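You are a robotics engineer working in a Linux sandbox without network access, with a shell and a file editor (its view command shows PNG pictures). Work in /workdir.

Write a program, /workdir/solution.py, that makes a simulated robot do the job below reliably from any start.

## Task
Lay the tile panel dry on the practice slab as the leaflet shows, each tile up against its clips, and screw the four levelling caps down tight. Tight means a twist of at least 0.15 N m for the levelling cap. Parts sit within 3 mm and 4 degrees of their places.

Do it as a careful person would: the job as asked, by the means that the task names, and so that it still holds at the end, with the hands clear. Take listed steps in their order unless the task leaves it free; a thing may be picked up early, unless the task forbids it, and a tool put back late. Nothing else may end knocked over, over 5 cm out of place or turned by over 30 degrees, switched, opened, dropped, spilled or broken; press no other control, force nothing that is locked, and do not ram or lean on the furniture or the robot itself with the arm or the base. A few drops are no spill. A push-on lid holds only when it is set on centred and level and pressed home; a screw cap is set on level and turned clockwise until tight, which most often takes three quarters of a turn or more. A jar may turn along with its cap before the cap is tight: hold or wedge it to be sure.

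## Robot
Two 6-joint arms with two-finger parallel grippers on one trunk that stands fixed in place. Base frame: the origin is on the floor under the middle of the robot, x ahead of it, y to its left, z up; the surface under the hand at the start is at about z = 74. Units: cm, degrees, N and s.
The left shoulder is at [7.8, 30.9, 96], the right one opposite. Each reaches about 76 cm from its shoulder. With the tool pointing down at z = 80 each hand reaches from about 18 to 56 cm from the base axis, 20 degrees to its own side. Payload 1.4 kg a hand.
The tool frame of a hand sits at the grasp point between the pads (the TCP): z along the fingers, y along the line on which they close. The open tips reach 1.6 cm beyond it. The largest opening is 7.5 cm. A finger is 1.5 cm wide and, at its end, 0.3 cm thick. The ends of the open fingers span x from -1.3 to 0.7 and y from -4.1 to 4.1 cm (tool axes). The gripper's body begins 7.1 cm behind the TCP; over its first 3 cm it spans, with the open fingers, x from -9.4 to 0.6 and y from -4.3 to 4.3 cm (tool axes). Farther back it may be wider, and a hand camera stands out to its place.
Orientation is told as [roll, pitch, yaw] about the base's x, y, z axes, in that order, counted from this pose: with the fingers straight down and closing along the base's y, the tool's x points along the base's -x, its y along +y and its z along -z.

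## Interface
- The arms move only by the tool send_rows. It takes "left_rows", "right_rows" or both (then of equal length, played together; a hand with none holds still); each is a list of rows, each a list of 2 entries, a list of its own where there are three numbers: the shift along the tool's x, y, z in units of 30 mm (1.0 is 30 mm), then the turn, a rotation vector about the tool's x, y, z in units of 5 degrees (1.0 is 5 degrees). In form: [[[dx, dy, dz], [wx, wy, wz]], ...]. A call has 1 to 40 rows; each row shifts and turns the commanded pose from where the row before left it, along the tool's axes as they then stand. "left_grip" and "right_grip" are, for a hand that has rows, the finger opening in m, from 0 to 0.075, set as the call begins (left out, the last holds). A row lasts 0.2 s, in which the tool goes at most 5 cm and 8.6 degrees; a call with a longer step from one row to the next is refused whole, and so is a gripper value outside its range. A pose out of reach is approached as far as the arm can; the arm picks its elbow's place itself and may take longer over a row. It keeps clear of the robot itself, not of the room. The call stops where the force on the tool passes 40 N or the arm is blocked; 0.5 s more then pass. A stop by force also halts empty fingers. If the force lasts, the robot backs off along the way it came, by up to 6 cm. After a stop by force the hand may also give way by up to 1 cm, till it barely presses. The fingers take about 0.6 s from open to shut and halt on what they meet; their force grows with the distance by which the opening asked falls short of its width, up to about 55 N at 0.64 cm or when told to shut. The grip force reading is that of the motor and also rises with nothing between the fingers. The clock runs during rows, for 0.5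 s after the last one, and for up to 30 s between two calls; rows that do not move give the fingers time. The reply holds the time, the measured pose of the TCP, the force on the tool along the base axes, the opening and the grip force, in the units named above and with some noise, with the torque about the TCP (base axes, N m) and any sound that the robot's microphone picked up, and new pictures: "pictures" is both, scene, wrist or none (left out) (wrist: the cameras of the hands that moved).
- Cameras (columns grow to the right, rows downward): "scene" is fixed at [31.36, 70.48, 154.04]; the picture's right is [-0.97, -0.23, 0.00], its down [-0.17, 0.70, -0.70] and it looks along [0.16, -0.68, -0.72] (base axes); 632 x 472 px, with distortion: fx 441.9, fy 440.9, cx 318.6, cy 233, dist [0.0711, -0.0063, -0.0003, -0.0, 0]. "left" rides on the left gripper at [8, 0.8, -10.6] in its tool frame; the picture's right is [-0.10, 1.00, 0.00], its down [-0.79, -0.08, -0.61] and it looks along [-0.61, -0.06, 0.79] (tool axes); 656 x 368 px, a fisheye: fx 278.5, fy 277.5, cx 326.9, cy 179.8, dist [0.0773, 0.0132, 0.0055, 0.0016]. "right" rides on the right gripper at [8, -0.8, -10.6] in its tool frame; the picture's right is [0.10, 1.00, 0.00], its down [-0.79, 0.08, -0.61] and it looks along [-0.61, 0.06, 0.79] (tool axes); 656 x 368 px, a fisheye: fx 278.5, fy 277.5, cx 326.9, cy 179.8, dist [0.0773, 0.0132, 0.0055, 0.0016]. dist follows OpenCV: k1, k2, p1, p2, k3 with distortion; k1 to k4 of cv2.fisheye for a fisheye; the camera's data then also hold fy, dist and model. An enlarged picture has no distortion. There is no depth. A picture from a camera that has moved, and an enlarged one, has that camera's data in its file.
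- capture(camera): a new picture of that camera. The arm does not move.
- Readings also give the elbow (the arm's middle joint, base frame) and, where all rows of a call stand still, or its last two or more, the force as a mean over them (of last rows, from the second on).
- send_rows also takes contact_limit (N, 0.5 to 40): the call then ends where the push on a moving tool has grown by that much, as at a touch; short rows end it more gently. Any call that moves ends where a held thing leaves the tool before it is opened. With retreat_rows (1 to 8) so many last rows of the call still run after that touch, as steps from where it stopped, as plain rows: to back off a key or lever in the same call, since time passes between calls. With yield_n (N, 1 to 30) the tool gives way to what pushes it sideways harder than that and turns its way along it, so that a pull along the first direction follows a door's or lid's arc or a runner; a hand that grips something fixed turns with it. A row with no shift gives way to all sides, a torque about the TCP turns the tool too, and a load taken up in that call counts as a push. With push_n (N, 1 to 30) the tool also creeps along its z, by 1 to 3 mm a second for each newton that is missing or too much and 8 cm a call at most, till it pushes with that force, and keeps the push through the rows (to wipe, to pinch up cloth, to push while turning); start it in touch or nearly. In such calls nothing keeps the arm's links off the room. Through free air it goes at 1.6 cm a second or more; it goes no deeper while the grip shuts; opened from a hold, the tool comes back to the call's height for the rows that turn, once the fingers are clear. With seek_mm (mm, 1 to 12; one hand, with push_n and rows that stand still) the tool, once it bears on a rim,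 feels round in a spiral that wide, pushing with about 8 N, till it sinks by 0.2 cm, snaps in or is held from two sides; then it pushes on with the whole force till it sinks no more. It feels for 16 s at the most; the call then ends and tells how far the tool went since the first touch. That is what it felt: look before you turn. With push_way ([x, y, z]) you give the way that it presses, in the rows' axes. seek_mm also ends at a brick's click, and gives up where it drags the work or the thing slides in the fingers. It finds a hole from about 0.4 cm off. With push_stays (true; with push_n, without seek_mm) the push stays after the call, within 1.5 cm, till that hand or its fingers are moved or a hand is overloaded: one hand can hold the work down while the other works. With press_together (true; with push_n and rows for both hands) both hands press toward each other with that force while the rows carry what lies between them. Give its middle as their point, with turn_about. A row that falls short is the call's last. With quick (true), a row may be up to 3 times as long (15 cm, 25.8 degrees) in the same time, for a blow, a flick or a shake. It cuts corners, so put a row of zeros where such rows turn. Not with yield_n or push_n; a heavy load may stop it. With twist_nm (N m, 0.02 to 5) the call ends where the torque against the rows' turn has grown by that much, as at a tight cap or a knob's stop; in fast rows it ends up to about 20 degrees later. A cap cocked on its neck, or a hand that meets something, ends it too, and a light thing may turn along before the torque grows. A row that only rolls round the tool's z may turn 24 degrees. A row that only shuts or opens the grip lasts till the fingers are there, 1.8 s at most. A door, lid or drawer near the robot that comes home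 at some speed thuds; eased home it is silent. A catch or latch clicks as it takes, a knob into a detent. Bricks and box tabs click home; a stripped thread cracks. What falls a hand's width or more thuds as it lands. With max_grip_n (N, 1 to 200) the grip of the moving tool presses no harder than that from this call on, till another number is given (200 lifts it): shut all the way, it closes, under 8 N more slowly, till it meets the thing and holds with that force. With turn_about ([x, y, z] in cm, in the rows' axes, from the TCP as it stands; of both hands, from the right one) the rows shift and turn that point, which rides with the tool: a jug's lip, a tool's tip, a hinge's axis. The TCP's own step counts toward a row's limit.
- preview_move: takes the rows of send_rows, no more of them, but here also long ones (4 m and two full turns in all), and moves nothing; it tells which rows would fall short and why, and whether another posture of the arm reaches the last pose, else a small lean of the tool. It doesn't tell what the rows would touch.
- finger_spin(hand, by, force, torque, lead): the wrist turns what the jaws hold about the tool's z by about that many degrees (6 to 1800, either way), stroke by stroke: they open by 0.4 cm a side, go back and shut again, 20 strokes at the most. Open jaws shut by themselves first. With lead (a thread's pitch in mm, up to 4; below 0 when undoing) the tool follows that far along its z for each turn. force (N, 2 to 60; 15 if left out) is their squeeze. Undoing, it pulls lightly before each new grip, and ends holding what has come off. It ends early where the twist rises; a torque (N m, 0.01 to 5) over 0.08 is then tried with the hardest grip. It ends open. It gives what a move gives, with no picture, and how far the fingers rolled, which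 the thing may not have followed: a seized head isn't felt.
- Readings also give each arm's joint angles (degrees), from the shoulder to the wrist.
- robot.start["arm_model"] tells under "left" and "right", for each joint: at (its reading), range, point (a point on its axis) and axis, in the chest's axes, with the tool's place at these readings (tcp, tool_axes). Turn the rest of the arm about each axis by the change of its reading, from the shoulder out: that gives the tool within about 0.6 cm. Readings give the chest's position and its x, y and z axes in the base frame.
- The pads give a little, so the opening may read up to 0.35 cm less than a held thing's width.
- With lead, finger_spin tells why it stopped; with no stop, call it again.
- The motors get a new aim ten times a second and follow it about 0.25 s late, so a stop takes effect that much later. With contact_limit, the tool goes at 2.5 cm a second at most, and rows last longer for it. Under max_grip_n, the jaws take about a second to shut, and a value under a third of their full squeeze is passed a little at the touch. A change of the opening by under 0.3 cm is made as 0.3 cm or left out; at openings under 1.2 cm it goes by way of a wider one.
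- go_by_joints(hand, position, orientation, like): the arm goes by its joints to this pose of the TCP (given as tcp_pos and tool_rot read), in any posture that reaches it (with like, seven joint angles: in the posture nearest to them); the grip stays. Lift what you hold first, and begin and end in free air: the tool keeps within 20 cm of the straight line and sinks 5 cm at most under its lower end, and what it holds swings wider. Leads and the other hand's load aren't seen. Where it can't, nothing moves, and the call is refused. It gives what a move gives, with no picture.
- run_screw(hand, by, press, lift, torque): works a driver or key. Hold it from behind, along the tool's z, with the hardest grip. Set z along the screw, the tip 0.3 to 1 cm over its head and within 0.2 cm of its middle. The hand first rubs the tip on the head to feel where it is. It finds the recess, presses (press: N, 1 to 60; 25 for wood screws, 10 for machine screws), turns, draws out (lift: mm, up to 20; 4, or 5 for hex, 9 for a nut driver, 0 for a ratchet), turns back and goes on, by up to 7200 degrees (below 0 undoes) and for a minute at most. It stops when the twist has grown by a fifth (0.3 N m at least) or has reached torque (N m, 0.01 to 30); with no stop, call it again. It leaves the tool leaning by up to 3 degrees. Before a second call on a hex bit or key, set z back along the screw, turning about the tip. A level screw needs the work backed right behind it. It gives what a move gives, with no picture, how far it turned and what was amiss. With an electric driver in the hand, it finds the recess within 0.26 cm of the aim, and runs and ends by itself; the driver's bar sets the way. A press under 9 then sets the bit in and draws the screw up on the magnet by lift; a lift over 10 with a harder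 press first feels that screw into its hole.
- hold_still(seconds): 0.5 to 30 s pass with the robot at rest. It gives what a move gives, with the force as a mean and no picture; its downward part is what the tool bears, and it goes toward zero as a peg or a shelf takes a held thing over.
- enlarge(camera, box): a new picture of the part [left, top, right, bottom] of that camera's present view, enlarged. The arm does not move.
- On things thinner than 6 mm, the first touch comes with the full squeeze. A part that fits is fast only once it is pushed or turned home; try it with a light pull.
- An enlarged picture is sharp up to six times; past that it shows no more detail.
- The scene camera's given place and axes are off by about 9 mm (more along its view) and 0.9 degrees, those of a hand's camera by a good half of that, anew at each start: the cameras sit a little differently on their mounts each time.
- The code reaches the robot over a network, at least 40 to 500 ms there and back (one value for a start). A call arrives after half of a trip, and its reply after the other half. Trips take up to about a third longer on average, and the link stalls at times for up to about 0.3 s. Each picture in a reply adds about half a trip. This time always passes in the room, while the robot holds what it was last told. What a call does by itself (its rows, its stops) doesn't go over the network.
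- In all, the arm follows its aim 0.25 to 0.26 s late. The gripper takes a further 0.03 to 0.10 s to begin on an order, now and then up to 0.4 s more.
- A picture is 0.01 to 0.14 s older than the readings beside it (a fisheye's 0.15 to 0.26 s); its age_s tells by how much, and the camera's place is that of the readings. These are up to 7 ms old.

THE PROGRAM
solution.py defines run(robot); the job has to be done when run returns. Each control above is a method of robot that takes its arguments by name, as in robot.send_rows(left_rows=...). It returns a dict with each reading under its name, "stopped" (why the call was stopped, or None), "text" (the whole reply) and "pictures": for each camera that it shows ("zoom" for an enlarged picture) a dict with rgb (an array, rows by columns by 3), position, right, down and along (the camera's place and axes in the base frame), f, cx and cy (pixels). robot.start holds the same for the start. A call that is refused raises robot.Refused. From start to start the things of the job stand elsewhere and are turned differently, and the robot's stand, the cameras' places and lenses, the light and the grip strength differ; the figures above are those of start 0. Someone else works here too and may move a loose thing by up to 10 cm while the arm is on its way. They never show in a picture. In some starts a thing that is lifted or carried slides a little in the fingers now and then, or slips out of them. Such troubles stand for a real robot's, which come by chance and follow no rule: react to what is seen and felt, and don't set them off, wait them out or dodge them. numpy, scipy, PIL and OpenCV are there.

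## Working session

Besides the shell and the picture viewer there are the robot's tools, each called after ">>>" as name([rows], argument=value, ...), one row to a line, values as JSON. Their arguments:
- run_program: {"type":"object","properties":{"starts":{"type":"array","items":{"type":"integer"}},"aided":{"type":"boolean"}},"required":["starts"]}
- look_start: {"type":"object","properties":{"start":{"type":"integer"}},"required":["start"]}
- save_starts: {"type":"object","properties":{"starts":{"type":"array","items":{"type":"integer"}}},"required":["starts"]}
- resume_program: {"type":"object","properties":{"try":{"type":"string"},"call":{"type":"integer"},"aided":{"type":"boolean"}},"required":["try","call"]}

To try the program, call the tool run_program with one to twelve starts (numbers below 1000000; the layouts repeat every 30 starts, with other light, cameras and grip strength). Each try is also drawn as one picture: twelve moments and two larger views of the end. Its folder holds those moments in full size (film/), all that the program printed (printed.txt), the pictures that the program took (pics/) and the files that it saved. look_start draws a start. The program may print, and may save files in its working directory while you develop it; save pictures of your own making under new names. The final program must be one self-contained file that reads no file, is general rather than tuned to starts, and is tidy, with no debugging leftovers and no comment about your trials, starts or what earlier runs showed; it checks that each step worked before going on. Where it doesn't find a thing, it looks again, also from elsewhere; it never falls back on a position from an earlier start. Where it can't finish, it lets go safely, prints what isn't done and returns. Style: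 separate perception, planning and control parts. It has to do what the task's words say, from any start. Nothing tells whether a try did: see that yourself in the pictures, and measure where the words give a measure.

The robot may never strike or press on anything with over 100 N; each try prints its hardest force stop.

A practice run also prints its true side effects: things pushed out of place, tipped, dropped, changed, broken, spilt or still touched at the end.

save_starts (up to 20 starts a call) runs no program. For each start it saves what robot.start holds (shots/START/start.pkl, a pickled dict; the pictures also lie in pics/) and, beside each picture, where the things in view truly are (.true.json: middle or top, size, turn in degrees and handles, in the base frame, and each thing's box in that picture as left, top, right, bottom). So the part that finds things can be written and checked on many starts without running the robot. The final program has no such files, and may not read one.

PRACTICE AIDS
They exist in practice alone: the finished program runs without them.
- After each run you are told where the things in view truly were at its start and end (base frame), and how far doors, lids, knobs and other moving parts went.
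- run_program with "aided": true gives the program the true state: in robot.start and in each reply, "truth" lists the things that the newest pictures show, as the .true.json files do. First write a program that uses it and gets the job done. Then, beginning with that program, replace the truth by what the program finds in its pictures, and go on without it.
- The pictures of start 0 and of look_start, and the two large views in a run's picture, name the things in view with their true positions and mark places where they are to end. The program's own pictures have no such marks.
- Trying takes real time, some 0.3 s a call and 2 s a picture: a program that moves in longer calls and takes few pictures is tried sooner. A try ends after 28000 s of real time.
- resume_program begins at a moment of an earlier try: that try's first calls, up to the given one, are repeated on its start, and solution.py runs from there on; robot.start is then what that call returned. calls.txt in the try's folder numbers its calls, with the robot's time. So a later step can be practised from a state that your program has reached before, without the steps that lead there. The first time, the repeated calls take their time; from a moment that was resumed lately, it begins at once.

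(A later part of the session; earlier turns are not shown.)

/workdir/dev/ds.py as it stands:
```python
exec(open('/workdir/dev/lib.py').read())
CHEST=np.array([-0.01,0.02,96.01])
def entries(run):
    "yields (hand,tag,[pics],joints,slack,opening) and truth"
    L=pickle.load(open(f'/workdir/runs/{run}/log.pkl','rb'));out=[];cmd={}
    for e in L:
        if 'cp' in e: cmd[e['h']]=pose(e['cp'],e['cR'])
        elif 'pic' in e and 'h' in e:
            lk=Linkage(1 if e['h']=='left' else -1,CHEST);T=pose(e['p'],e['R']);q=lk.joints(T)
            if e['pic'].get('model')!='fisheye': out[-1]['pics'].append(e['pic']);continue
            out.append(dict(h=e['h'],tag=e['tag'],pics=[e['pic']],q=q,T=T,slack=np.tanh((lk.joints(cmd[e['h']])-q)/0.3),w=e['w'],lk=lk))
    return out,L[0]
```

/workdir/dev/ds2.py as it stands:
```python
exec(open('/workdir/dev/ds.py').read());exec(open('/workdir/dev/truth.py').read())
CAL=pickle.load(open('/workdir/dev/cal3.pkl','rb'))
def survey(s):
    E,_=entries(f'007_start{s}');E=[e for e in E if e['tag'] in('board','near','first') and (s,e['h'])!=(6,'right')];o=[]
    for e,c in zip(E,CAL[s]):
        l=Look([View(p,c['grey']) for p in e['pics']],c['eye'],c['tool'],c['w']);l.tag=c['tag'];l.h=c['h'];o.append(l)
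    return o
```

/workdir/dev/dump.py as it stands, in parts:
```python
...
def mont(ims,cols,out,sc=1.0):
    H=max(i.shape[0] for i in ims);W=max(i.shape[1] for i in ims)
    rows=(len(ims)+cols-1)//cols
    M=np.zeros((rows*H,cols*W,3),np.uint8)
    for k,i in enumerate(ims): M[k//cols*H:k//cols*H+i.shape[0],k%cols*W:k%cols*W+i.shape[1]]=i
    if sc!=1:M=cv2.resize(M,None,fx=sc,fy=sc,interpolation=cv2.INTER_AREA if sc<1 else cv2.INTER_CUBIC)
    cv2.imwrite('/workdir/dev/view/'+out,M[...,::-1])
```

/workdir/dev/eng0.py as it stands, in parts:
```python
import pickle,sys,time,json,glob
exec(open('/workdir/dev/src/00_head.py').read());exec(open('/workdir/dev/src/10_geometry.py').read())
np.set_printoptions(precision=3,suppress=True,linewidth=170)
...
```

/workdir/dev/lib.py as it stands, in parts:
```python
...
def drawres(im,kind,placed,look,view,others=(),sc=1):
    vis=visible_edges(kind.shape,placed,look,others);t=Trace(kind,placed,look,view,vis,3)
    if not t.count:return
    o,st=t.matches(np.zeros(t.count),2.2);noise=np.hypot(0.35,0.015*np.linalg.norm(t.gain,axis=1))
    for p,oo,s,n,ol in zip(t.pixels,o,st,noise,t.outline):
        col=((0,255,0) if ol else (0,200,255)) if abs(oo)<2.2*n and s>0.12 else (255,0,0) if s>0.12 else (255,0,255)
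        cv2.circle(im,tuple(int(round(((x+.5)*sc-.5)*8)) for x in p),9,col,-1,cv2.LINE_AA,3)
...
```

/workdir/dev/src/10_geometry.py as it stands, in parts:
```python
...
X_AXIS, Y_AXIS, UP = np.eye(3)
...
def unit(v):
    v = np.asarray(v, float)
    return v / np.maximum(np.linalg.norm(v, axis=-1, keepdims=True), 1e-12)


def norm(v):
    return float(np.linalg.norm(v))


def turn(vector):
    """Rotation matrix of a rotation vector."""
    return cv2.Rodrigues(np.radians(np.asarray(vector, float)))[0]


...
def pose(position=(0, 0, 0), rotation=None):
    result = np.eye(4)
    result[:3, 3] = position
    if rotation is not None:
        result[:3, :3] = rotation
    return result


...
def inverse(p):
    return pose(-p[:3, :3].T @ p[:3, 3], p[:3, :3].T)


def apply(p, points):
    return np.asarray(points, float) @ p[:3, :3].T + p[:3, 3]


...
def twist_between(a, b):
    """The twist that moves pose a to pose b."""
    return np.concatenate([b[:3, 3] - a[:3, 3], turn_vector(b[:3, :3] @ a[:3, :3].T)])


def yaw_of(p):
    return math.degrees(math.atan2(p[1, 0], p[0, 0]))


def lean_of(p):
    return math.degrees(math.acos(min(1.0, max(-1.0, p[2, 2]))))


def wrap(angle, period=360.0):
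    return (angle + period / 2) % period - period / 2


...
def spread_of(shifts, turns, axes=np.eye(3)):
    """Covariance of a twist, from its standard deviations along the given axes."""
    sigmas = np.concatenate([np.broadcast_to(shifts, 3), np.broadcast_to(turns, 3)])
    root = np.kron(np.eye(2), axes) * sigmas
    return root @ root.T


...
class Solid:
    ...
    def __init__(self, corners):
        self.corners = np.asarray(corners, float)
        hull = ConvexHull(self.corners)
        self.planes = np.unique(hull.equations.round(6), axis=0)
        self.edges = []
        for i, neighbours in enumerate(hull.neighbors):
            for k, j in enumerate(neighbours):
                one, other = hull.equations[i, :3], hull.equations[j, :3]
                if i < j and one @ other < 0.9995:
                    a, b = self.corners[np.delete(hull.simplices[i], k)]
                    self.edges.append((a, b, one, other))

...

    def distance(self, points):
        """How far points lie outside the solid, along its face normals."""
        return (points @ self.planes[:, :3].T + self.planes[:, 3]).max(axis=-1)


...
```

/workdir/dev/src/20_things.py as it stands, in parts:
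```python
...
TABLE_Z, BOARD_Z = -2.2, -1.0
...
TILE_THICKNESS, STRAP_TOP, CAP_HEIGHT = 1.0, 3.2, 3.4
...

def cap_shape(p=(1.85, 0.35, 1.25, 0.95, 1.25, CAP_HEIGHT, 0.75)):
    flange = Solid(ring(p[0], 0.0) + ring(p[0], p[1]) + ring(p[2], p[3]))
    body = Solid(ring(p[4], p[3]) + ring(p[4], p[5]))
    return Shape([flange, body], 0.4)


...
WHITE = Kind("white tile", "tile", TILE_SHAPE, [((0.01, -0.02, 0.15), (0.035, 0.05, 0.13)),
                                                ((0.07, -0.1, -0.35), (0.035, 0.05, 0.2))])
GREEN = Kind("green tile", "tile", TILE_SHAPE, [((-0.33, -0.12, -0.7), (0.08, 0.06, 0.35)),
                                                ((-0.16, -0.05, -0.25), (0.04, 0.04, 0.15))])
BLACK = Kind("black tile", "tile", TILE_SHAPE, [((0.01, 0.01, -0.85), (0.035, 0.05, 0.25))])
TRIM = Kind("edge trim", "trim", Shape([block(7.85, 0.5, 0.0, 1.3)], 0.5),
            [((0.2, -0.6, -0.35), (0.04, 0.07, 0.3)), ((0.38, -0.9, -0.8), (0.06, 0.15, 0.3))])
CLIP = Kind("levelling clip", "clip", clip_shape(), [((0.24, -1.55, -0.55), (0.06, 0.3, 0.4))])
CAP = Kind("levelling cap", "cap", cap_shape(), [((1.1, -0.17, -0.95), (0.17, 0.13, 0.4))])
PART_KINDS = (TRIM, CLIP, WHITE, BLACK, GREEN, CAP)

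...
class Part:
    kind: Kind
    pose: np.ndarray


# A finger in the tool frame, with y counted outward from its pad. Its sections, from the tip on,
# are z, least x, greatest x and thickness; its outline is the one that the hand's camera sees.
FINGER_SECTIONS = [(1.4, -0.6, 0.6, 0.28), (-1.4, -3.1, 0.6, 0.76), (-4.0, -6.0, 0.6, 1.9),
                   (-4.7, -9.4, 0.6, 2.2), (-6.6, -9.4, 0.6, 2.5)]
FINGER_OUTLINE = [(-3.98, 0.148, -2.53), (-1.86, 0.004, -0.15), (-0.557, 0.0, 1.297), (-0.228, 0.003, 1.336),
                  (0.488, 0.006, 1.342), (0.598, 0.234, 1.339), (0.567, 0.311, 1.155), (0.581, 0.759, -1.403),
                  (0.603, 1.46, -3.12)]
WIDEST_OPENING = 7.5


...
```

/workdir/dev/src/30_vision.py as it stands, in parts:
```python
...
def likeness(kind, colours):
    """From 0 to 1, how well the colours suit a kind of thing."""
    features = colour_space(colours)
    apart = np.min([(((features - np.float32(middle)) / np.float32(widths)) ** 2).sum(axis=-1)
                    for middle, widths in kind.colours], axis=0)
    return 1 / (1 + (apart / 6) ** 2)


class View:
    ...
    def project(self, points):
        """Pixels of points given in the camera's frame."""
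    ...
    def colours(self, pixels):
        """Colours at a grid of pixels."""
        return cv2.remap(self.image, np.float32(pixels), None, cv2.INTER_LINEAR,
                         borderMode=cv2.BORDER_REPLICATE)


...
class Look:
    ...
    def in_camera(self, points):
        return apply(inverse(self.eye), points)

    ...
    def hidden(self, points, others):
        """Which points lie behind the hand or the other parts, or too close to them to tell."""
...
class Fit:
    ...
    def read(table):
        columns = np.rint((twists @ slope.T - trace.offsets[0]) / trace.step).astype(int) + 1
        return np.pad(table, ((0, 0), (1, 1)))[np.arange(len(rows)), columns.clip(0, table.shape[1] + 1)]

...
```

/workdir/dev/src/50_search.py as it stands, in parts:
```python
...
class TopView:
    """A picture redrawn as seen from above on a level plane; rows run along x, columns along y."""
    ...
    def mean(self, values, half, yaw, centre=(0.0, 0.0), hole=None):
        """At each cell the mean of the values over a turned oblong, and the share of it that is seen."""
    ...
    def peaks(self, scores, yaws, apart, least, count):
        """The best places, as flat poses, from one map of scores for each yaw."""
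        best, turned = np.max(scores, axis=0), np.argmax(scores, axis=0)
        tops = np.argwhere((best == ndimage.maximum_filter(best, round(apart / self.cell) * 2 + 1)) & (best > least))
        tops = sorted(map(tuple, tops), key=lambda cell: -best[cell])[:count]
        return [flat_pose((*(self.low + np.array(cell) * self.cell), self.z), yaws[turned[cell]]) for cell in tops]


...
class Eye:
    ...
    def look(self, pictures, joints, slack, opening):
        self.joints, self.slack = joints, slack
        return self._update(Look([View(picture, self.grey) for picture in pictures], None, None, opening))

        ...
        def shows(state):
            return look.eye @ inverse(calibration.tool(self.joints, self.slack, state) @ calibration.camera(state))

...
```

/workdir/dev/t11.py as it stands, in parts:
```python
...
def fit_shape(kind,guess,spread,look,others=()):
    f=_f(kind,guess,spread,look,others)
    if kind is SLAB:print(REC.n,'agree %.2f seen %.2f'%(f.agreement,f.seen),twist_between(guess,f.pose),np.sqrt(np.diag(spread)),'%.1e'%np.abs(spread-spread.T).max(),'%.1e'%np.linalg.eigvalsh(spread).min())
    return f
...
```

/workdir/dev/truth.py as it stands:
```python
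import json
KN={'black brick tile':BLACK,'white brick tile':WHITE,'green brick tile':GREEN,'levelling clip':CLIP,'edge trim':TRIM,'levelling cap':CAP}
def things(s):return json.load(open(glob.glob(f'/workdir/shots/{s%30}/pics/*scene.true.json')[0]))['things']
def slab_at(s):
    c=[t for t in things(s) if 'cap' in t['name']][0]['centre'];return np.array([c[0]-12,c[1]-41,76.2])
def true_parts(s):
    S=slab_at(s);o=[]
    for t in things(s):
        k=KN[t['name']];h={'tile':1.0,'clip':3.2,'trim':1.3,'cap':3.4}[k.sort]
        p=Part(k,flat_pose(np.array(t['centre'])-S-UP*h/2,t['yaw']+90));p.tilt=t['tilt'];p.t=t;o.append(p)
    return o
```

View /workdir/dev/view/a.png

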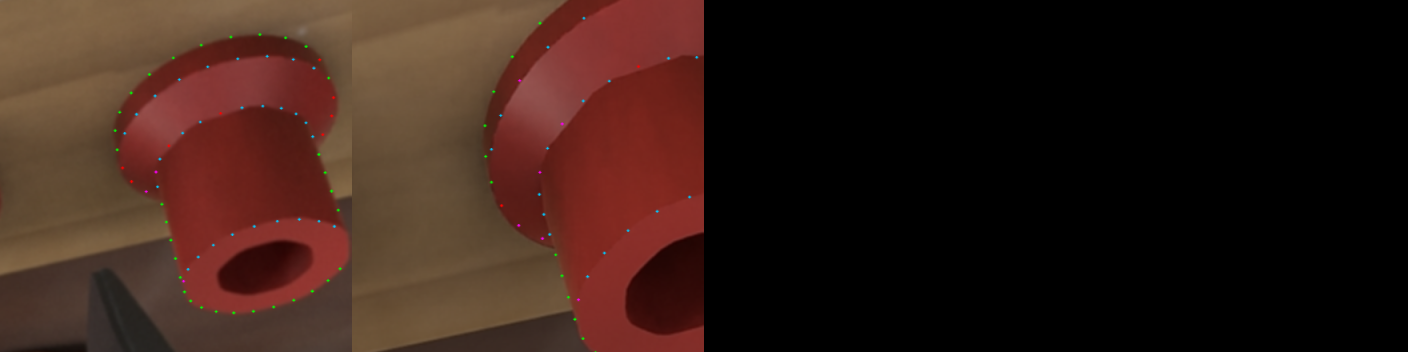

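```bash
cd /workdir/dev; python3 - <<'E'
s=open('src/20_things.py').read()
s=s.replace("p=(1.85, 0.35, 1.25, 0.95, 1.25, CAP_HEIGHT, 0.75)","p=(1.83, 0.49, 1.3, 1.08, 1.3, CAP_HEIGHT)")
s=s.replace("""    kind: Kind
    pose: np.ndarray
""","""    kind: Kind
    pose: np.ndarray
    spread: np.ndarray = None
    credit: float = 0.0
    placed: bool = False

    @property
    def centre(self):
        return apply(self.pose, self.kind.shape.centre)

    def distance(self, points):
        return self.kind.shape.distance(apply(inverse(self.pose), points))
""")
s=s.replace("PART_KINDS = (TRIM, CLIP, WHITE, BLACK, GREEN, CAP)","STOCK = {CLIP: 4, CAP: 4, GREEN: 4, WHITE: 4, BLACK: 1, TRIM: 2}")
open('src/20_things.py','w').write(s)
s=open('src/10_geometry.py').read()
s=s.replace("""        self.edges = []
""","""        self.triangles = list(zip(self.corners[hull.simplices], hull.equations[:, :3]))
        self.edges = []
""")
s=s.replace("""    def distance(self, points):
        return np.min([solid.distance(points) for solid in self.solids], axis=0)
""","""    @functools.cached_property
    def skin(self):
        \"\"\"Points strewn over the surface, and its normals there.\"\"\"
        triangles, normals = map(np.array, zip(*(pair for solid in self.solids for pair in solid.triangles)))
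        areas = np.linalg.norm(np.cross(triangles[:, 1] - triangles[:, 0], triangles[:, 2] - triangles[:, 0]), axis=1)
        random = np.random.default_rng(0)
        chosen = random.choice(len(areas), 300, p=areas / areas.sum())
        points = np.einsum("ni,nij->nj", random.dirichlet((1, 1, 1), len(chosen)), triangles[chosen])
        outside = self.distance(points + 0.05 * normals[chosen]) > 0
        return points[outside], normals[chosen][outside]

    def distance(self, points):
        return np.min([solid.distance(points) for solid in self.solids], axis=0)
""")
open('src/10_geometry.py','w').write(s)
E
cat > src/55_scene.py <<'E'


WORK_AREA = np.array([(-28.0, -60.0), (19.0, 56.0)])
FARTHEST_SIGHT = 48.0


def colour_match(part, look, others):
    """How well the colours suit the part where it should show, and the share of it that shows."""
    points, normals = part.kind.shape.skin
    points = apply(part.pose, points)
    facing = (unit(look.eye[:3, 3] - points) * (normals @ part.pose[:3, :3].T)).sum(axis=1)
    points, facing = points[facing > 0], facing[facing > 0]
    view, seen = look.views[0], look.in_camera(points)
    weights = facing * (view.shows(seen) & ~look.hidden(points, others))
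    alike = likeness(part.kind, view.colours(view.project(seen)[None])[0])
    return float(alike @ weights / max(weights.sum(), 1e-6)), float(weights.sum() / facing.sum())


def sight_spread(look, point, across, along, turns):
    """A spread that is widest along the line of sight to a point."""
    sight = unit(point - look.eye[:3, 3])
    spread = spread_of(across, turns)
    spread[:3, :3] += np.outer(sight, sight) * along ** 2
    return spread


def flat_guesses(kind, look):
    """Poses at which a tile or a trim may lie, from where its colour fills an oblong of its size."""
    half = kind.shape.corners.max(axis=0)
    low = np.maximum(WORK_AREA[0], look.eye[:2, 3] - 36)
    high = np.minimum(WORK_AREA[1], look.eye[:2, 3] + 36)
    top = TopView(look, low, high, BOARD_Z + min(half[2], 0.5 + half[:2].min() / 5), 0.3)
    alike, scores = likeness(kind, top.colours), []
    yaws = np.arange(0, 180, 9 if kind.sort == "tile" else 4)
    for yaw in yaws:
        inside, share = top.mean(alike, half[:2], yaw)
        around, _ = top.mean(alike, half[:2] + 1.2, yaw, hole=tuple(half[:2] + 0.5))
        scores.append((inside - 0.8 * around) * np.minimum(share / 0.6, 1))
    for guess in top.peaks(scores, yaws, 1.2, 0.25, 8):
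        guess[2, 3] = BOARD_Z
        leans = (2, 2, 3), (9, 9, 4)
        yield [(guess, sight_spread(look, guess[:3, 3], 0.4, 1.0, turns)) for turns in leans]


@functools.cache
def attitudes(kind):
    """Rotations in which a clip or a cap may rest, with a penalty for the less common ones."""
    spins = np.arange(0, 180, 15) if kind is CLIP else [0]
    leans = (0, 18, 34, 65, 90, 110) if kind is CLIP else (0, 18, 36, 65, 99, 180)
    rows = [(turn(UP * way) @ turn(X_AXIS * lean) @ turn(UP * spin), 0.04 * (lean > 0) + 0.03 * (lean > 40))
            for lean in leans for way in (range(0, 360, 20) if lean % 180 else [0]) for spin in spins]
    return map_columns(rows)


def map_columns(rows):
    return tuple(np.array(column) for column in zip(*rows))


def blobs(kind, look, known):
    """The sight lines of each patch of a kind's colour that no known part explains."""
    view = look.views[0]
    pixels = np.argwhere(ndimage.binary_opening(likeness(kind, view.image) > 0.4))[:, ::-1]
    rays = view.rays(pixels) @ look.eye[:3, :3].T
    ranges = (BOARD_Z - look.eye[2, 3]) / np.minimum(rays[:, 2], -1e-3)
    points = look.eye[:3, 3] + rays * ranges[:, None]
    fresh = ((points[:, :2] > WORK_AREA[0]) & (points[:, :2] < WORK_AREA[1] + 3)).all(axis=1) & (ranges < FARTHEST_SIGHT)
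    fresh[fresh] = ~look.hidden(points[fresh] + 3 * rays[fresh], known)
    mask = np.zeros(view.image.shape[:2], bool)
    mask[pixels[fresh, 1], pixels[fresh, 0]] = True
    labels = ndimage.label(mask)[0][pixels[:, 1], pixels[:, 0]]
    areas = np.bincount(labels, (ranges / view.focal[0]) ** 2)
    for label in np.flatnonzero((areas > 4) & (areas < 45)):
        patch = rays[labels == label]
        if label and areas[label] < 19:
            yield patch
        if label and areas[label] > 15:
            along = (patch - patch.mean(axis=0)) @ np.linalg.svd(patch - patch.mean(axis=0), full_matrices=False)[2][0]
            yield from np.array_split(patch[np.argsort(along)], max(2, round(areas[label] / 12)))


def lump_guesses(kind, look, known):
    """Poses at which a clip or a cap may rest, from how well their outlines suit a patch of colour."""
    rotations, penalties = attitudes(kind)
    corners = (kind.shape.corners - kind.shape.centre) @ rotations.transpose(0, 2, 1)
    angles = np.radians(np.arange(0, 360, 15))
    circle = np.stack([np.cos(angles), np.sin(angles)], 1)
    for rays in blobs(kind, look, known):
        sight = unit(rays.mean(axis=0))
        plane = np.linalg.svd(sight[None])[2][1:]
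        rough = (BOARD_Z + 1.5 - look.eye[2, 3]) / sight[2]
        patch = (rays @ plane.T / (rays @ sight)[:, None] @ circle.T).max(axis=0) + 0.3 / look.views[0].focal[0]
        outlines = (corners @ plane.T / (1 + corners @ sight / rough)[..., None] @ circle.T).max(axis=1)
        sizes = np.clip(outlines.mean(axis=1) / patch.mean(), rough - 2.5, rough + 2.5)
        misfits = patch * sizes[:, None] - outlines
        shifts = misfits @ circle / (len(circle) / 2)
        costs = np.sqrt(((misfits - shifts @ circle.T) ** 2).mean(axis=1)) + penalties + 0.02 * np.abs(sizes - rough)
        upright = np.flatnonzero(penalties == 0)
        guesses = []
        for i in dict.fromkeys([*upright[np.argsort(costs[upright])[:2]], *np.argsort(costs)[:5]]):
            centre = look.eye[:3, 3] + sight * sizes[i] + shifts[i] @ plane
            turns = (7, 7, 7) if penalties[i] else (2, 2, 7)
            guesses.append((pose(centre - rotations[i] @ kind.shape.centre, rotations[i]),
                            sight_spread(look, centre, 0.2, 1.0, turns)))
        yield guesses


def overlap(one, other):
    return other.distance(apply(one.pose, one.kind.shape.skin[0])).min() < -0.45 or norm(one.centre - other.centre) < (
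        0.8 if TRIM in (one.kind, other.kind) else 2.0)


class Scene:
    """The parts, as far as they have been seen."""

    def __init__(self):
        self.parts = []

    def others(self, part):
        return [other for other in self.parts if other is not part]

    def lacking(self):
        return [kind for kind, count in STOCK.items() if sum(part.kind is kind for part in self.parts) < count]

    def judge(self, kind, guess, spread, look, others):
        """Fits a part. Its credit tells how well edges and colours bear it out; None if too little shows."""
        fit = fit_shape(kind, guess, spread, look, others)
        part = Part(kind, fit.pose, fit.spread)
        colour, shown = colour_match(part, look, others)
        part.credit = fit.agreement * min(1.0, 0.3 + colour) if min(fit.seen, shown) > 0.35 else None
        return part

    def search(self, kind, look):
        """Takes up the parts of a kind that show and are not known yet."""
        for guesses in lump_guesses(kind, look, self.parts) if kind in (CLIP, CAP) else flat_guesses(kind, look):
            if any(overlap(Part(kind, guesses[0][0]), part) for part in self.parts if part.kind is kind):
                continue
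            trials = [self.judge(kind, guess, spread, look, self.parts) for guess, spread in guesses]
            best = max(trials, key=lambda part: (part.credit or 0) - 0.05 * (lean_of(part.pose) > 8))
            lowest = apply(best.pose, kind.shape.corners)[:, 2].min()
            rivals = [part for part in self.parts if overlap(best, part)]
            if ((best.credit or 0) > 0.62 and TABLE_Z - 1.2 < lowest < 3.5
                    and all(best.credit > part.credit and not part.placed for part in rivals)):
                self.parts = [part for part in self.parts if part not in rivals] + [best]
        ranked = sorted((part for part in self.parts if part.kind is kind), key=lambda part: (not part.placed, -part.credit))
        self.parts = [part for part in self.parts if part not in ranked[STOCK[kind]:]]

    def recheck(self, part, look):
        """Measures a known part again. Gives whether it is there, or None if the look can't tell."""
        others = self.others(part)
        if norm(part.centre - look.eye[:3, 3]) > FARTHEST_SIGHT or colour_match(part, look, others)[1] < 0.4:
            return None
        trial = self.judge(part.kind, part.pose, part.spread + spread_of(0.3, 2.0), look, others)
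        if trial.credit is None:
            return None
        if trial.credit > 0.55:
            part.pose, part.spread, part.credit = trial.pose, trial.spread, (part.credit + trial.credit) / 2
        return trial.credit > 0.55

    def update(self, look):
        """Measures the loose parts in view, forgets those that are gone and searches for what is lacking."""
        doubted = [part for part in self.parts if not part.placed and self.recheck(part, look) is False]
        self.parts = [part for part in self.parts if part not in doubted]
        for kind in self.lacking():
            self.search(kind, look)
        for part in doubted:
            others = self.parts
            if (part.kind in self.lacking() and colour_match(part, look, others)[0] > 0.45
                    and not any(overlap(part, other) for other in others)):
                self.parts.append(part)
E
cat > t16.py <<'E'
exec(open('ds2.py').read())
def check(sc,s):
    P=true_parts(s);o=[];used=set()
    for p in P:
        c=np.array(p.t['centre'])-slab_at(s)
        m=min([q for q in sc.parts if q.kind is p.kind],key=lambda q:norm(q.centre-c),default=None)
        if m is None or norm(m.centre-c)>2:o.append(f'MISS {p.kind.name} {c}');continue
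        used.add(id(m));dy=wrap(yaw_of(m.pose)-yaw_of(p.pose),180) if p.kind is not CAP else 0
        if norm(m.centre-c)>.5 or abs(dy)>4 or abs(lean_of(m.pose)-p.tilt)>5:o.append(f'OFF {p.kind.name} {m.centre-c} yaw {dy:.0f} lean {lean_of(m.pose):.0f}/{p.tilt} cr {m.credit:.2f}')
    for q in sc.parts:
        if id(q) not in used and (q.kind is not CAP or lean_of(q.pose)>5 or abs(q.centre[0]-12)>.6):o.append(f'EXTRA {q.kind.name} {q.centre} lean {lean_of(q.pose):.0f} {q.credit:.2f}')
    return o
if __name__=='__main__':
  for s in map(int,sys.argv[1:]):
    sc=Scene();t=time.time()
    for l in survey(s):
        if l.tag=='board':sc.update(l)
    print(s,len(sc.parts),'%.0fs'%(time.time()-t),'min credit %.2f'%min(p.credit for p in sc.parts),*check(sc,s),sep='; ')
E
(python3 t16.py 0 1 2 3 4 5 > /tmp/a.txt 2>&1 & python3 t16.py 7 8 9 10 11 > /tmp/b.txt 2>&1; wait); cat /tmp/a.txt /tmp/b.txt
```

```text
0; 19; 19s; min credit 0.66; OFF black tile [ 0.41 -0.89 -0.38] yaw -1 lean 4/0 cr 0.82; OFF white tile [ 0.26 -0.89 -0.4 ] yaw 0 lean 1/0 cr 0.78; OFF white tile [ 0.08 -1.02 -0.  ] yaw 1 lean 1/0 cr 0.88; OFF white tile [ 0.15 -1.31 -0.59] yaw 1 lean 3/0 cr 0.89; OFF green tile [ 0.98 -0.12 -1.58] yaw -1 lean 5/0 cr 0.83; MISS green tile [-16.4  21.7  -0.5]; OFF white tile [ 0.09 -0.97 -0.06] yaw 0 lean 1/0 cr 0.88; OFF green tile [ 1.14 -0.89 -0.76] yaw 0 lean 4/0 cr 0.89; OFF green tile [ 0.53 -0.82 -0.62] yaw 0 lean 7/0 cr 0.85; OFF levelling clip [ 0.32 -0.83 -0.27] yaw 0 lean 1/0 cr 0.68; OFF levelling clip [ 0.31 -0.86 -0.14] yaw 0 lean 0/0 cr 0.68; OFF levelling clip [ 0.61 -1.16 -0.67] yaw 0 lean 4/0 cr 0.66; OFF levelling clip [ 0.19 -0.94  0.02] yaw 0 lean 1/0 cr 0.71; OFF edge trim [ 0.15 -0.88 -0.09] yaw -0 lean 7/0 cr 0.96; OFF edge trim [ 0.02 -0.95  0.03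] yaw 0 lean 9/0 cr 0.95; OFF levelling cap [-0.68 -0.95  0.46] yaw 0 lean 1/0 cr 0.87; EXTRA levelling cap [11.27 34.18  1.14] lean 1 0.87; EXTRA levelling cap [11.19 28.1   1.15] lean 1 0.84; EXTRA levelling cap [11.33 22.5   1.24] lean 2 0.76; EXTRA green tile [-15.77  20.16  -1.88] lean 1 0.84
1; 19; 19s; min credit 0.69; MISS black tile [-11.7 -31.3  -0.5]; OFF white tile [ 0.88 -1.2  -0.48] yaw -0 lean 2/0 cr 0.95; OFF white tile [ 0.63 -1.3  -0.14] yaw -0 lean 0/0 cr 0.95; MISS white tile [-12.  -39.3  -0.5]; OFF green tile [ 0.92 -1.03 -0.61] yaw 0 lean 2/0 cr 0.88; OFF green tile [ 1.   -1.39 -0.64] yaw 0 lean 10/0 cr 0.74; OFF white tile [ 0.67 -1.31 -0.21] yaw -0 lean 1/0 cr 0.92; OFF green tile [ 1.3  -1.16 -0.93] yaw -0 lean 1/0 cr 0.93; MISS green tile [-11.4 -23.3  -0.5]; OFF levelling clip [ 0.78 -1.25 -0.18] yaw -1 lean 1/0 cr 0.73; OFF levelling clip [ 0.69 -1.24 -0.16] yaw -0 lean 0/0 cr 0.69; OFF levelling clip [ 0.64 -1.22 -0.17] yaw 0 lean 0/0 cr 0.80; OFF levelling clip [ 0.48 -1.23  0.02] yaw -1 lean 1/0 cr 0.70; OFF edge trim [ 0.68 -1.3  -0.27] yaw 0 lean 6/0 cr 0.98; OFF edge trim [ 0.58 -1.32 -0.17] yaw 1 lean 6/0 cr 0.90; OFF levelling cap [-0.12 -1.31  0.77] yaw 0 lean 1/0 cr 0.91; EXTRA levelling cap [17.92 33.33 -0.74] lean 36 0.69; EXTRA green tile [-10.13 -24.36  -1.66] lean 5 0.70; EXTRA black tile [-10.53 -32.71  -1.49] lean 1 0.79; EXTRA white tile [-10.81 -41.32  -1.93] lean 5 0.74
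2; 19; 17s; min credit 0.70; OFF black tile [ 0.38 -0.07 -0.47] yaw -1 lean 3/0 cr 0.81; OFF white tile [ 0.35  0.09 -0.44] yaw 0 lean 2/0 cr 0.90; OFF white tile [ 0.49  0.09 -0.08] yaw 0 lean 5/0 cr 0.92; MISS white tile [-17.4 -41.6  -0.5]; OFF green tile [ 0.57  0.62 -0.97] yaw -0 lean 4/0 cr 0.86; OFF green tile [ 0.63 -0.17 -0.99] yaw 1 lean 9/0 cr 0.74; OFF green tile [ 1.37  0.24 -1.1 ] yaw -0 lean 3/0 cr 0.88; OFF green tile [ 0.46  0.1  -0.79] yaw -0 lean 6/0 cr 0.81; OFF levelling clip [ 0.67 -0.47 -0.78] yaw 1 lean 0/0 cr 0.70; OFF edge trim [ 0.1   0.   -0.15] yaw 0 lean 6/0 cr 0.98; OFF edge trim [ 0.   -0.06 -0.03] yaw 0 lean 8/0 cr 0.98; OFF levelling cap [-0.78  0.05  0.56] yaw 0 lean 1/0 cr 0.90; EXTRA levelling cap [11.29 29.01  1.17] lean 1 0.89; EXTRA levelling cap [14.58 22.44  1.16] lean 2 0.86; EXTRA levelling cap [11.23 35.16  1.24] lean 1 0.91; EXTRA white tile [ 6.68 14.7  -0.49] lean 2 0.72
3; 19; 14s; min credit 0.66; OFF black tile [-0.66 -0.14 -0.98] yaw -0 lean 1/0 cr 0.75; OFF white tile [-1.04  0.15 -0.53] yaw -0 lean 2/0 cr 0.81; OFF white tile [-1.28  0.03 -0.04] yaw 0 lean 0/0 cr 0.92; MISS white tile [-10.5 -44.5  -0.6]; OFF green tile [-0.41  0.97 -1.51] yaw -1 lean 4/0 cr 0.85; OFF green tile [-0.48 -0.12 -1.33] yaw 1 lean 5/0 cr 0.81; OFF white tile [-1.21 -0.   -0.13] yaw -0 lean 0/0 cr 0.89; OFF green tile [-0.44  0.17 -0.9 ] yaw -0 lean 1/0 cr 0.90; OFF green tile [-0.56  0.18 -1.19] yaw 0 lean 2/0 cr 0.71; OFF levelling clip [-1.12  0.06 -0.12] yaw 2 lean 0/0 cr 0.69; OFF levelling clip [-1.18  0.09 -0.02] yaw 0 lean 0/0 cr 0.75; OFF levelling clip [-1.04 -0.01 -0.22] yaw 0 lean 1/0 cr 0.74; OFF levelling clip [-0.74 -0.28 -0.48] yaw -1 lean 1/0 cr 0.66; OFF edge trim [-1.27  0.   -0.07] yaw 0 lean 6/0 cr 0.94; OFF edge trim [-1.27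  0.09 -0.11] yaw 1 lean 9/0 cr 0.99; MISS levelling cap [12.  41.   0.7]; EXTRA levelling cap [ 9.93 41.01  1.25] lean 1 0.93; EXTRA levelling cap [ 9.88 35.12  1.27] lean 1 0.92; EXTRA levelling cap [ 9.97 28.98  1.2 ] lean 1 0.89; EXTRA levelling cap [12.89 23.09  1.16] lean 2 0.86; EXTRA white tile [-25.25  31.55   0.45] lean 2 0.76
4; 19; 16s; min credit 0.62; OFF black tile [ 0.44 -0.08 -0.58] yaw -1 lean 3/0 cr 0.85; OFF white tile [ 0.23  0.15 -0.57] yaw -0 lean 2/0 cr 0.78; MISS white tile [-16.6 -42.7  -0.5]; OFF green tile [ 0.43  0.27 -0.58] yaw 1 lean 3/0 cr 0.88; OFF green tile [ 0.58 -0.12 -0.78] yaw 1 lean 9/0 cr 0.75; OFF green tile [ 0.95  0.21 -1.04] yaw 0 lean 1/0 cr 0.88; OFF levelling clip [ 0.49 -0.28 -0.54] yaw -0 lean 1/0 cr 0.75; OFF levelling clip [ 0.43 -0.31 -0.36] yaw -1 lean 1/0 cr 0.69; OFF edge trim [ 0.01 -0.05 -0.01] yaw -0 lean 7/0 cr 0.94; OFF levelling cap [-0.75 -0.01  0.48] yaw 0 lean 1/0 cr 0.93; EXTRA levelling cap [11.24 34.85  1.16] lean 2 0.93; EXTRA levelling cap [11.28 28.97  1.13] lean 2 0.91; EXTRA levelling cap [15.46 19.54  0.3 ] lean 25 0.75; EXTRA white tile [ 6.18 14.78 -0.31] lean 0 0.62
5; 19; 11s; min credit 0.68; MISS black tile [-13.4 -33.   -0.5]; OFF white tile [ 1.84 -0.36 -0.58] yaw -1 lean 2/0 cr 0.86; OFF white tile [ 1.66 -0.46 -0.09] yaw -0 lean 1/0 cr 0.87; MISS white tile [-12.7 -40.9  -0.5]; MISS green tile [-10.7  40.2  -0.5]; MISS green tile [-10.9  24.2  -0.5]; OFF white tile [ 1.84 -0.58 -0.29] yaw -0 lean 1/0 cr 0.87; MISS green tile [ 1.9 32.1 -0.5]; MISS green tile [-14.1 -25.   -0.5]; OFF levelling clip [ 1.75 -0.49 -0.15] yaw 0 lean 1/0 cr 0.74; OFF levelling clip [ 1.82 -0.56 -0.24] yaw 0 lean 1/0 cr 0.72; OFF levelling clip [ 1.81 -0.58 -0.11] yaw -0 lean 0/0 cr 0.69; OFF levelling clip [ 1.82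 -0.68 -0.23] yaw 0 lean 2/0 cr 0.75; OFF edge trim [ 1.85 -0.5  -0.25] yaw 1 lean 4/0 cr 0.95; OFF edge trim [ 1.76 -0.5  -0.15] yaw 0 lean 6/0 cr 0.94; OFF levelling cap [ 0.82 -0.53  0.45] yaw 0 lean 1/0 cr 0.93; EXTRA levelling cap [12.7  34.58  1.21] lean 1 0.92; EXTRA levelling cap [12.78 28.48  1.12] lean 2 0.92; EXTRA levelling cap [12.73 22.58  1.12] lean 1 0.91; EXTRA green tile [ 4.58 31.77 -1.66] lean 2 0.93; EXTRA green tile [-8.56 23.54 -1.54] lean 5 0.81; EXTRA green tile [-8.68 39.96 -1.07] lean 2 0.90; EXTRA white tile [ 9.66 12.16 -0.58] lean 10 0.68; EXTRA green tile [-12.11 -25.48  -1.3 ] lean 7 0.84; EXTRA black tile [-11.44 -33.51  -0.97] lean 4 0.80
7; 19; 18s; min credit 0.67; OFF black tile [ 0.39 -0.06 -0.51] yaw -0 lean 4/0 cr 0.75; MISS white tile [-10.7  32.   -0.5]; MISS green tile [-10.7  40.   -0.5]; OFF green tile [ 0.52 -0.08 -0.77] yaw 1 lean 9/0 cr 0.82; OFF green tile [ 1.22  0.13 -0.91] yaw -0 lean 4/0 cr 0.90; OFF green tile [ 0.44  0.06 -0.5 ] yaw 1 lean 8/0 cr 0.77; OFF levelling clip [ 0.48  0.04 -0.64] yaw 0 lean 4/0 cr 0.67; OFF levelling clip [ 0.28 -0.39 -0.38] yaw -0 lean 1/0 cr 0.76; OFF edge trim [ 0.11 -0.02 -0.1 ] yaw -2 lean 6/0 cr 0.97; OFF edge trim [ 0.15 -0.03 -0.18] yaw 0 lean 9/0 cr 0.92; OFF levelling cap [-0.81 -0.07  0.48] yaw 0 lean 1/0 cr 0.92; EXTRA levelling cap [11.25 28.95  1.14] lean 0 0.92; EXTRA levelling cap [11.37 23.05  1.06] lean 1 0.87; EXTRA levelling cap [14.22 34.29  0.82] lean 2 0.81; EXTRA green tile [-9.77 40.89 -2.11] lean 5 0.84; EXTRA white tile [-24.67 -25.71   0.05] lean 0 0.85
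8; 19; 15s; min credit 0.65; OFF black tile [ 0.58 -0.17 -0.86] yaw -1 lean 2/0 cr 0.76; MISS white tile [-12.7 -39.4  -0.5]; MISS green tile [-10.7  40.   -0.5]; OFF green tile [ 0.57 -0.53 -1.47] yaw 0 lean 1/0 cr 0.79; OFF green tile [ 1.1   0.11 -0.76] yaw 0 lean 4/0 cr 0.93; OFF green tile [ 0.43  0.1  -0.55] yaw 0 lean 6/0 cr 0.78; OFF edge trim [ 0.16 -0.   -0.18] yaw 0 lean 7/0 cr 0.94; OFF edge trim [ 0.08  0.05 -0.08] yaw 0 lean 10/0 cr 0.92; OFF levelling cap [-0.71 -0.15  0.42] yaw 0 lean 1/0 cr 0.89; EXTRA levelling cap [11.31 34.79  1.09] lean 1 0.84; EXTRA levelling cap [11.21 28.89  1.18] lean 0 0.86; EXTRA levelling cap [15.35 20.66  0.94] lean 33 0.75; EXTRA green tile [-9.68 40.94 -2.19] lean 4 0.81; EXTRA white tile [ 5.66 14.85 -0.22] lean 4 0.73
9; 19; 17s; min credit 0.65; OFF black tile [-0.05 -0.63 -0.68] yaw -1 lean 2/0 cr 0.72; OFF white tile [-0.33 -0.48 -0.48] yaw -1 lean 2/0 cr 0.85; OFF white tile [-0.37 -0.63 -0.18] yaw -0 lean 0/0 cr 0.92; MISS white tile [-16.3 -41.7  -0.5]; OFF green tile [ 0.02 -0.14 -0.69] yaw 0 lean 2/0 cr 0.78; OFF green tile [ 0.23 -0.76 -1.32] yaw 0 lean 3/0 cr 0.81; OFF white tile [-0.42 -0.61 -0.13] yaw -0 lean 1/0 cr 0.89; OFF green tile [ 0.08 -0.46 -0.67] yaw 0 lean 1/0 cr 0.85; OFF green tile [-0.25 -0.56 -0.48] yaw 0 lean 1/0 cr 0.89; OFF levelling clip [-0.49 -0.52  0.03] yaw -0 lean 1/0 cr 0.77; OFF levelling clip [-0.24 -0.57 -0.13] yaw -0 lean 1/0 cr 0.78; OFF levelling clip [-0.37 -0.63 -0.  ] yaw 0 lean 1/0 cr 0.76; OFF levelling clip [-0.32 -0.64 -0.34] yaw 0 lean 6/0 cr 0.80; OFF edge trim [-0.33 -0.51 -0.23] yaw -0 lean 7/0 cr 1.00; OFF edge trim [-0.58 -0.54  0.01] yaw -0 lean 10/0 cr 1.00; OFF levelling cap [-1.29 -0.67  0.5 ] yaw 0 lean 1/0 cr 0.91; EXTRA levelling cap [11.23 28.37  1.1 ] lean 2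 0.90; EXTRA levelling cap [14.69 34.27  0.88] lean 1 0.84; EXTRA levelling cap [15.66 23.14  2.11] lean 34 0.73; EXTRA white tile [ 5.94 14.82 -0.3 ] lean 3 0.65
10; 19; 15s; min credit 0.63; OFF black tile [ 0.27 -0.01 -0.81] yaw 0 lean 4/0 cr 0.70; OFF white tile [ 0.39  0.1  -0.5 ] yaw -0 lean 2/0 cr 0.92; MISS white tile [-14.9 -41.5  -0.5]; OFF green tile [ 0.41  0.28 -0.51] yaw 1 lean 2/0 cr 0.71; OFF green tile [ 0.8  -0.13 -1.36] yaw 1 lean 9/0 cr 0.75; OFF green tile [ 0.86  0.24 -0.96] yaw 0 lean 1/0 cr 0.94; OFF green tile [ 0.59  0.3  -1.3 ] yaw -1 lean 5/0 cr 0.76; OFF levelling clip [ 0.42  0.13 -0.37] yaw 0 lean 1/0 cr 0.70; OFF levelling clip [ 0.42  0.07 -0.44] yaw -0 lean 1/0 cr 0.73; OFF edge trim [ 0.17 -0.05 -0.24] yaw 0 lean 8/0 cr 0.91; OFF edge trim [ 0.18  0.09 -0.22] yaw 1 lean 10/0 cr 0.98; OFF levelling cap [-0.67  0.03  0.7 ] yaw 0 lean 1/0 cr 0.89; EXTRA levelling cap [11.32 28.98  1.15] lean 1 0.86; EXTRA levelling cap [13.07 35.49  1.03] lean 1 0.81; EXTRA levelling cap [15.56 19.87  0.49] lean 24 0.80; EXTRA white tile [-24.7   22.85  -0.46] lean 0 0.63
11; 18; 16s; min credit 0.65; OFF black tile [ 0.52 -0.14 -0.94] yaw -1 lean 11/0 cr 0.80; MISS white tile [-15.  -42.8  -0.5]; OFF green tile [ 0.37  0.25 -0.53] yaw 1 lean 2/0 cr 0.76; OFF green tile [ 0.62  0.17 -0.72] yaw -1 lean 1/0 cr 0.93; MISS green tile [-12.1 -23.8  -0.5]; MISS levelling clip [ -5.  -43.7   0.6]; OFF edge trim [ 0.18  0.03 -0.16] yaw -0 lean 6/0 cr 1.00; OFF levelling cap [-0.85 -0.02  0.6 ] yaw 0 lean 1/0 cr 0.91; EXTRA levelling cap [11.24 34.86  1.21] lean 1 0.88; EXTRA levelling cap [11.2  28.97  1.25] lean 1 0.89; EXTRA levelling cap [11.34 23.07  1.13] lean 1 0.86; EXTRA white tile [-24.82  22.95  -0.67] lean 0 0.65; EXTRA green tile [ 3.95 34.48 -0.19] lean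 0 0.85
```

```bash
cd /workdir/dev; cat > t17.py <<'E'
exec(open('ds2.py').read())
s=4;P=true_parts(s);L=[l for l in survey(s) if l.tag=='board'];ims=[]
for p in [P[0],P[3],P[4],P[7],P[10],P[13]]:
    l=min(L,key=lambda l:norm(l.views[0].project(l.in_camera(p.centre))-(328,110))+1000*(colour_match(p,l,[])[1]<.8));v=l.views[0];o=[q for q in P if q is not p]
    f=fit_shape(p.kind,p.pose,spread_of((.3,.3,.01),(.1,.1,2)),l,o);f2=fit_shape(p.kind,p.pose,spread_of(.8,3),l,o);print(p.kind.name,f.agreement,f2.agreement,twist_between(p.pose,f.pose),twist_between(p.pose,f2.pose))
    im=cv2.copyMakeBorder(img(v,4),300,300,300,300,0);t=im[300:-300,300:-300].copy();drawres(t,p.kind,f.pose,l,v,o,4);im[300:-300,300:-300]=t
    c=(v.project(l.in_camera(p.centre))*4).astype(int)+300;ims.append(im[c[1]-220:c[1]+220,c[0]-220:c[0]+220])
mont(ims,3,'a.png')
E
python3 t17.py
```

```text
black tile 0.6716417910447762 0.9253731343283582 [-0.05  0.03 -0.   -0.    0.01 -0.17] [ 0.4   0.17 -0.58  0.03  2.39  0.2 ]
white tile 0.84375 1.0 [ 0.06 -0.07 -0.    0.   -0.   -0.33] [ 0.07 -0.11 -0.28 -0.68  1.45 -0.47]
green tile 0.746268656716418 0.9402985074626866 [ 0.28 -0.   -0.   -0.    0.    0.09] [ 0.27  0.02 -0.31  0.34  3.33  0.39]
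green tile 0.62 0.9586466165413533 [-0.08  0.17 -0.   -0.    0.   -0.23] [ 0.38  0.25 -0.7   0.02 -0.83 -0.27]
levelling clip 0.7919556171983356 0.766574585635359 [ 0.14 -0.08  0.   -0.    0.   -0.24] [ 0.16 -0.09 -0.07 -0.52 -0.84 -0.29]
edge trim 0.9348093480934806 0.9348093480934806 [ 0.   -0.09  0.    0.   -0.01  0.07] [ 0.05 -0.1  -0.06  1.17 -1.13  0.79]
```

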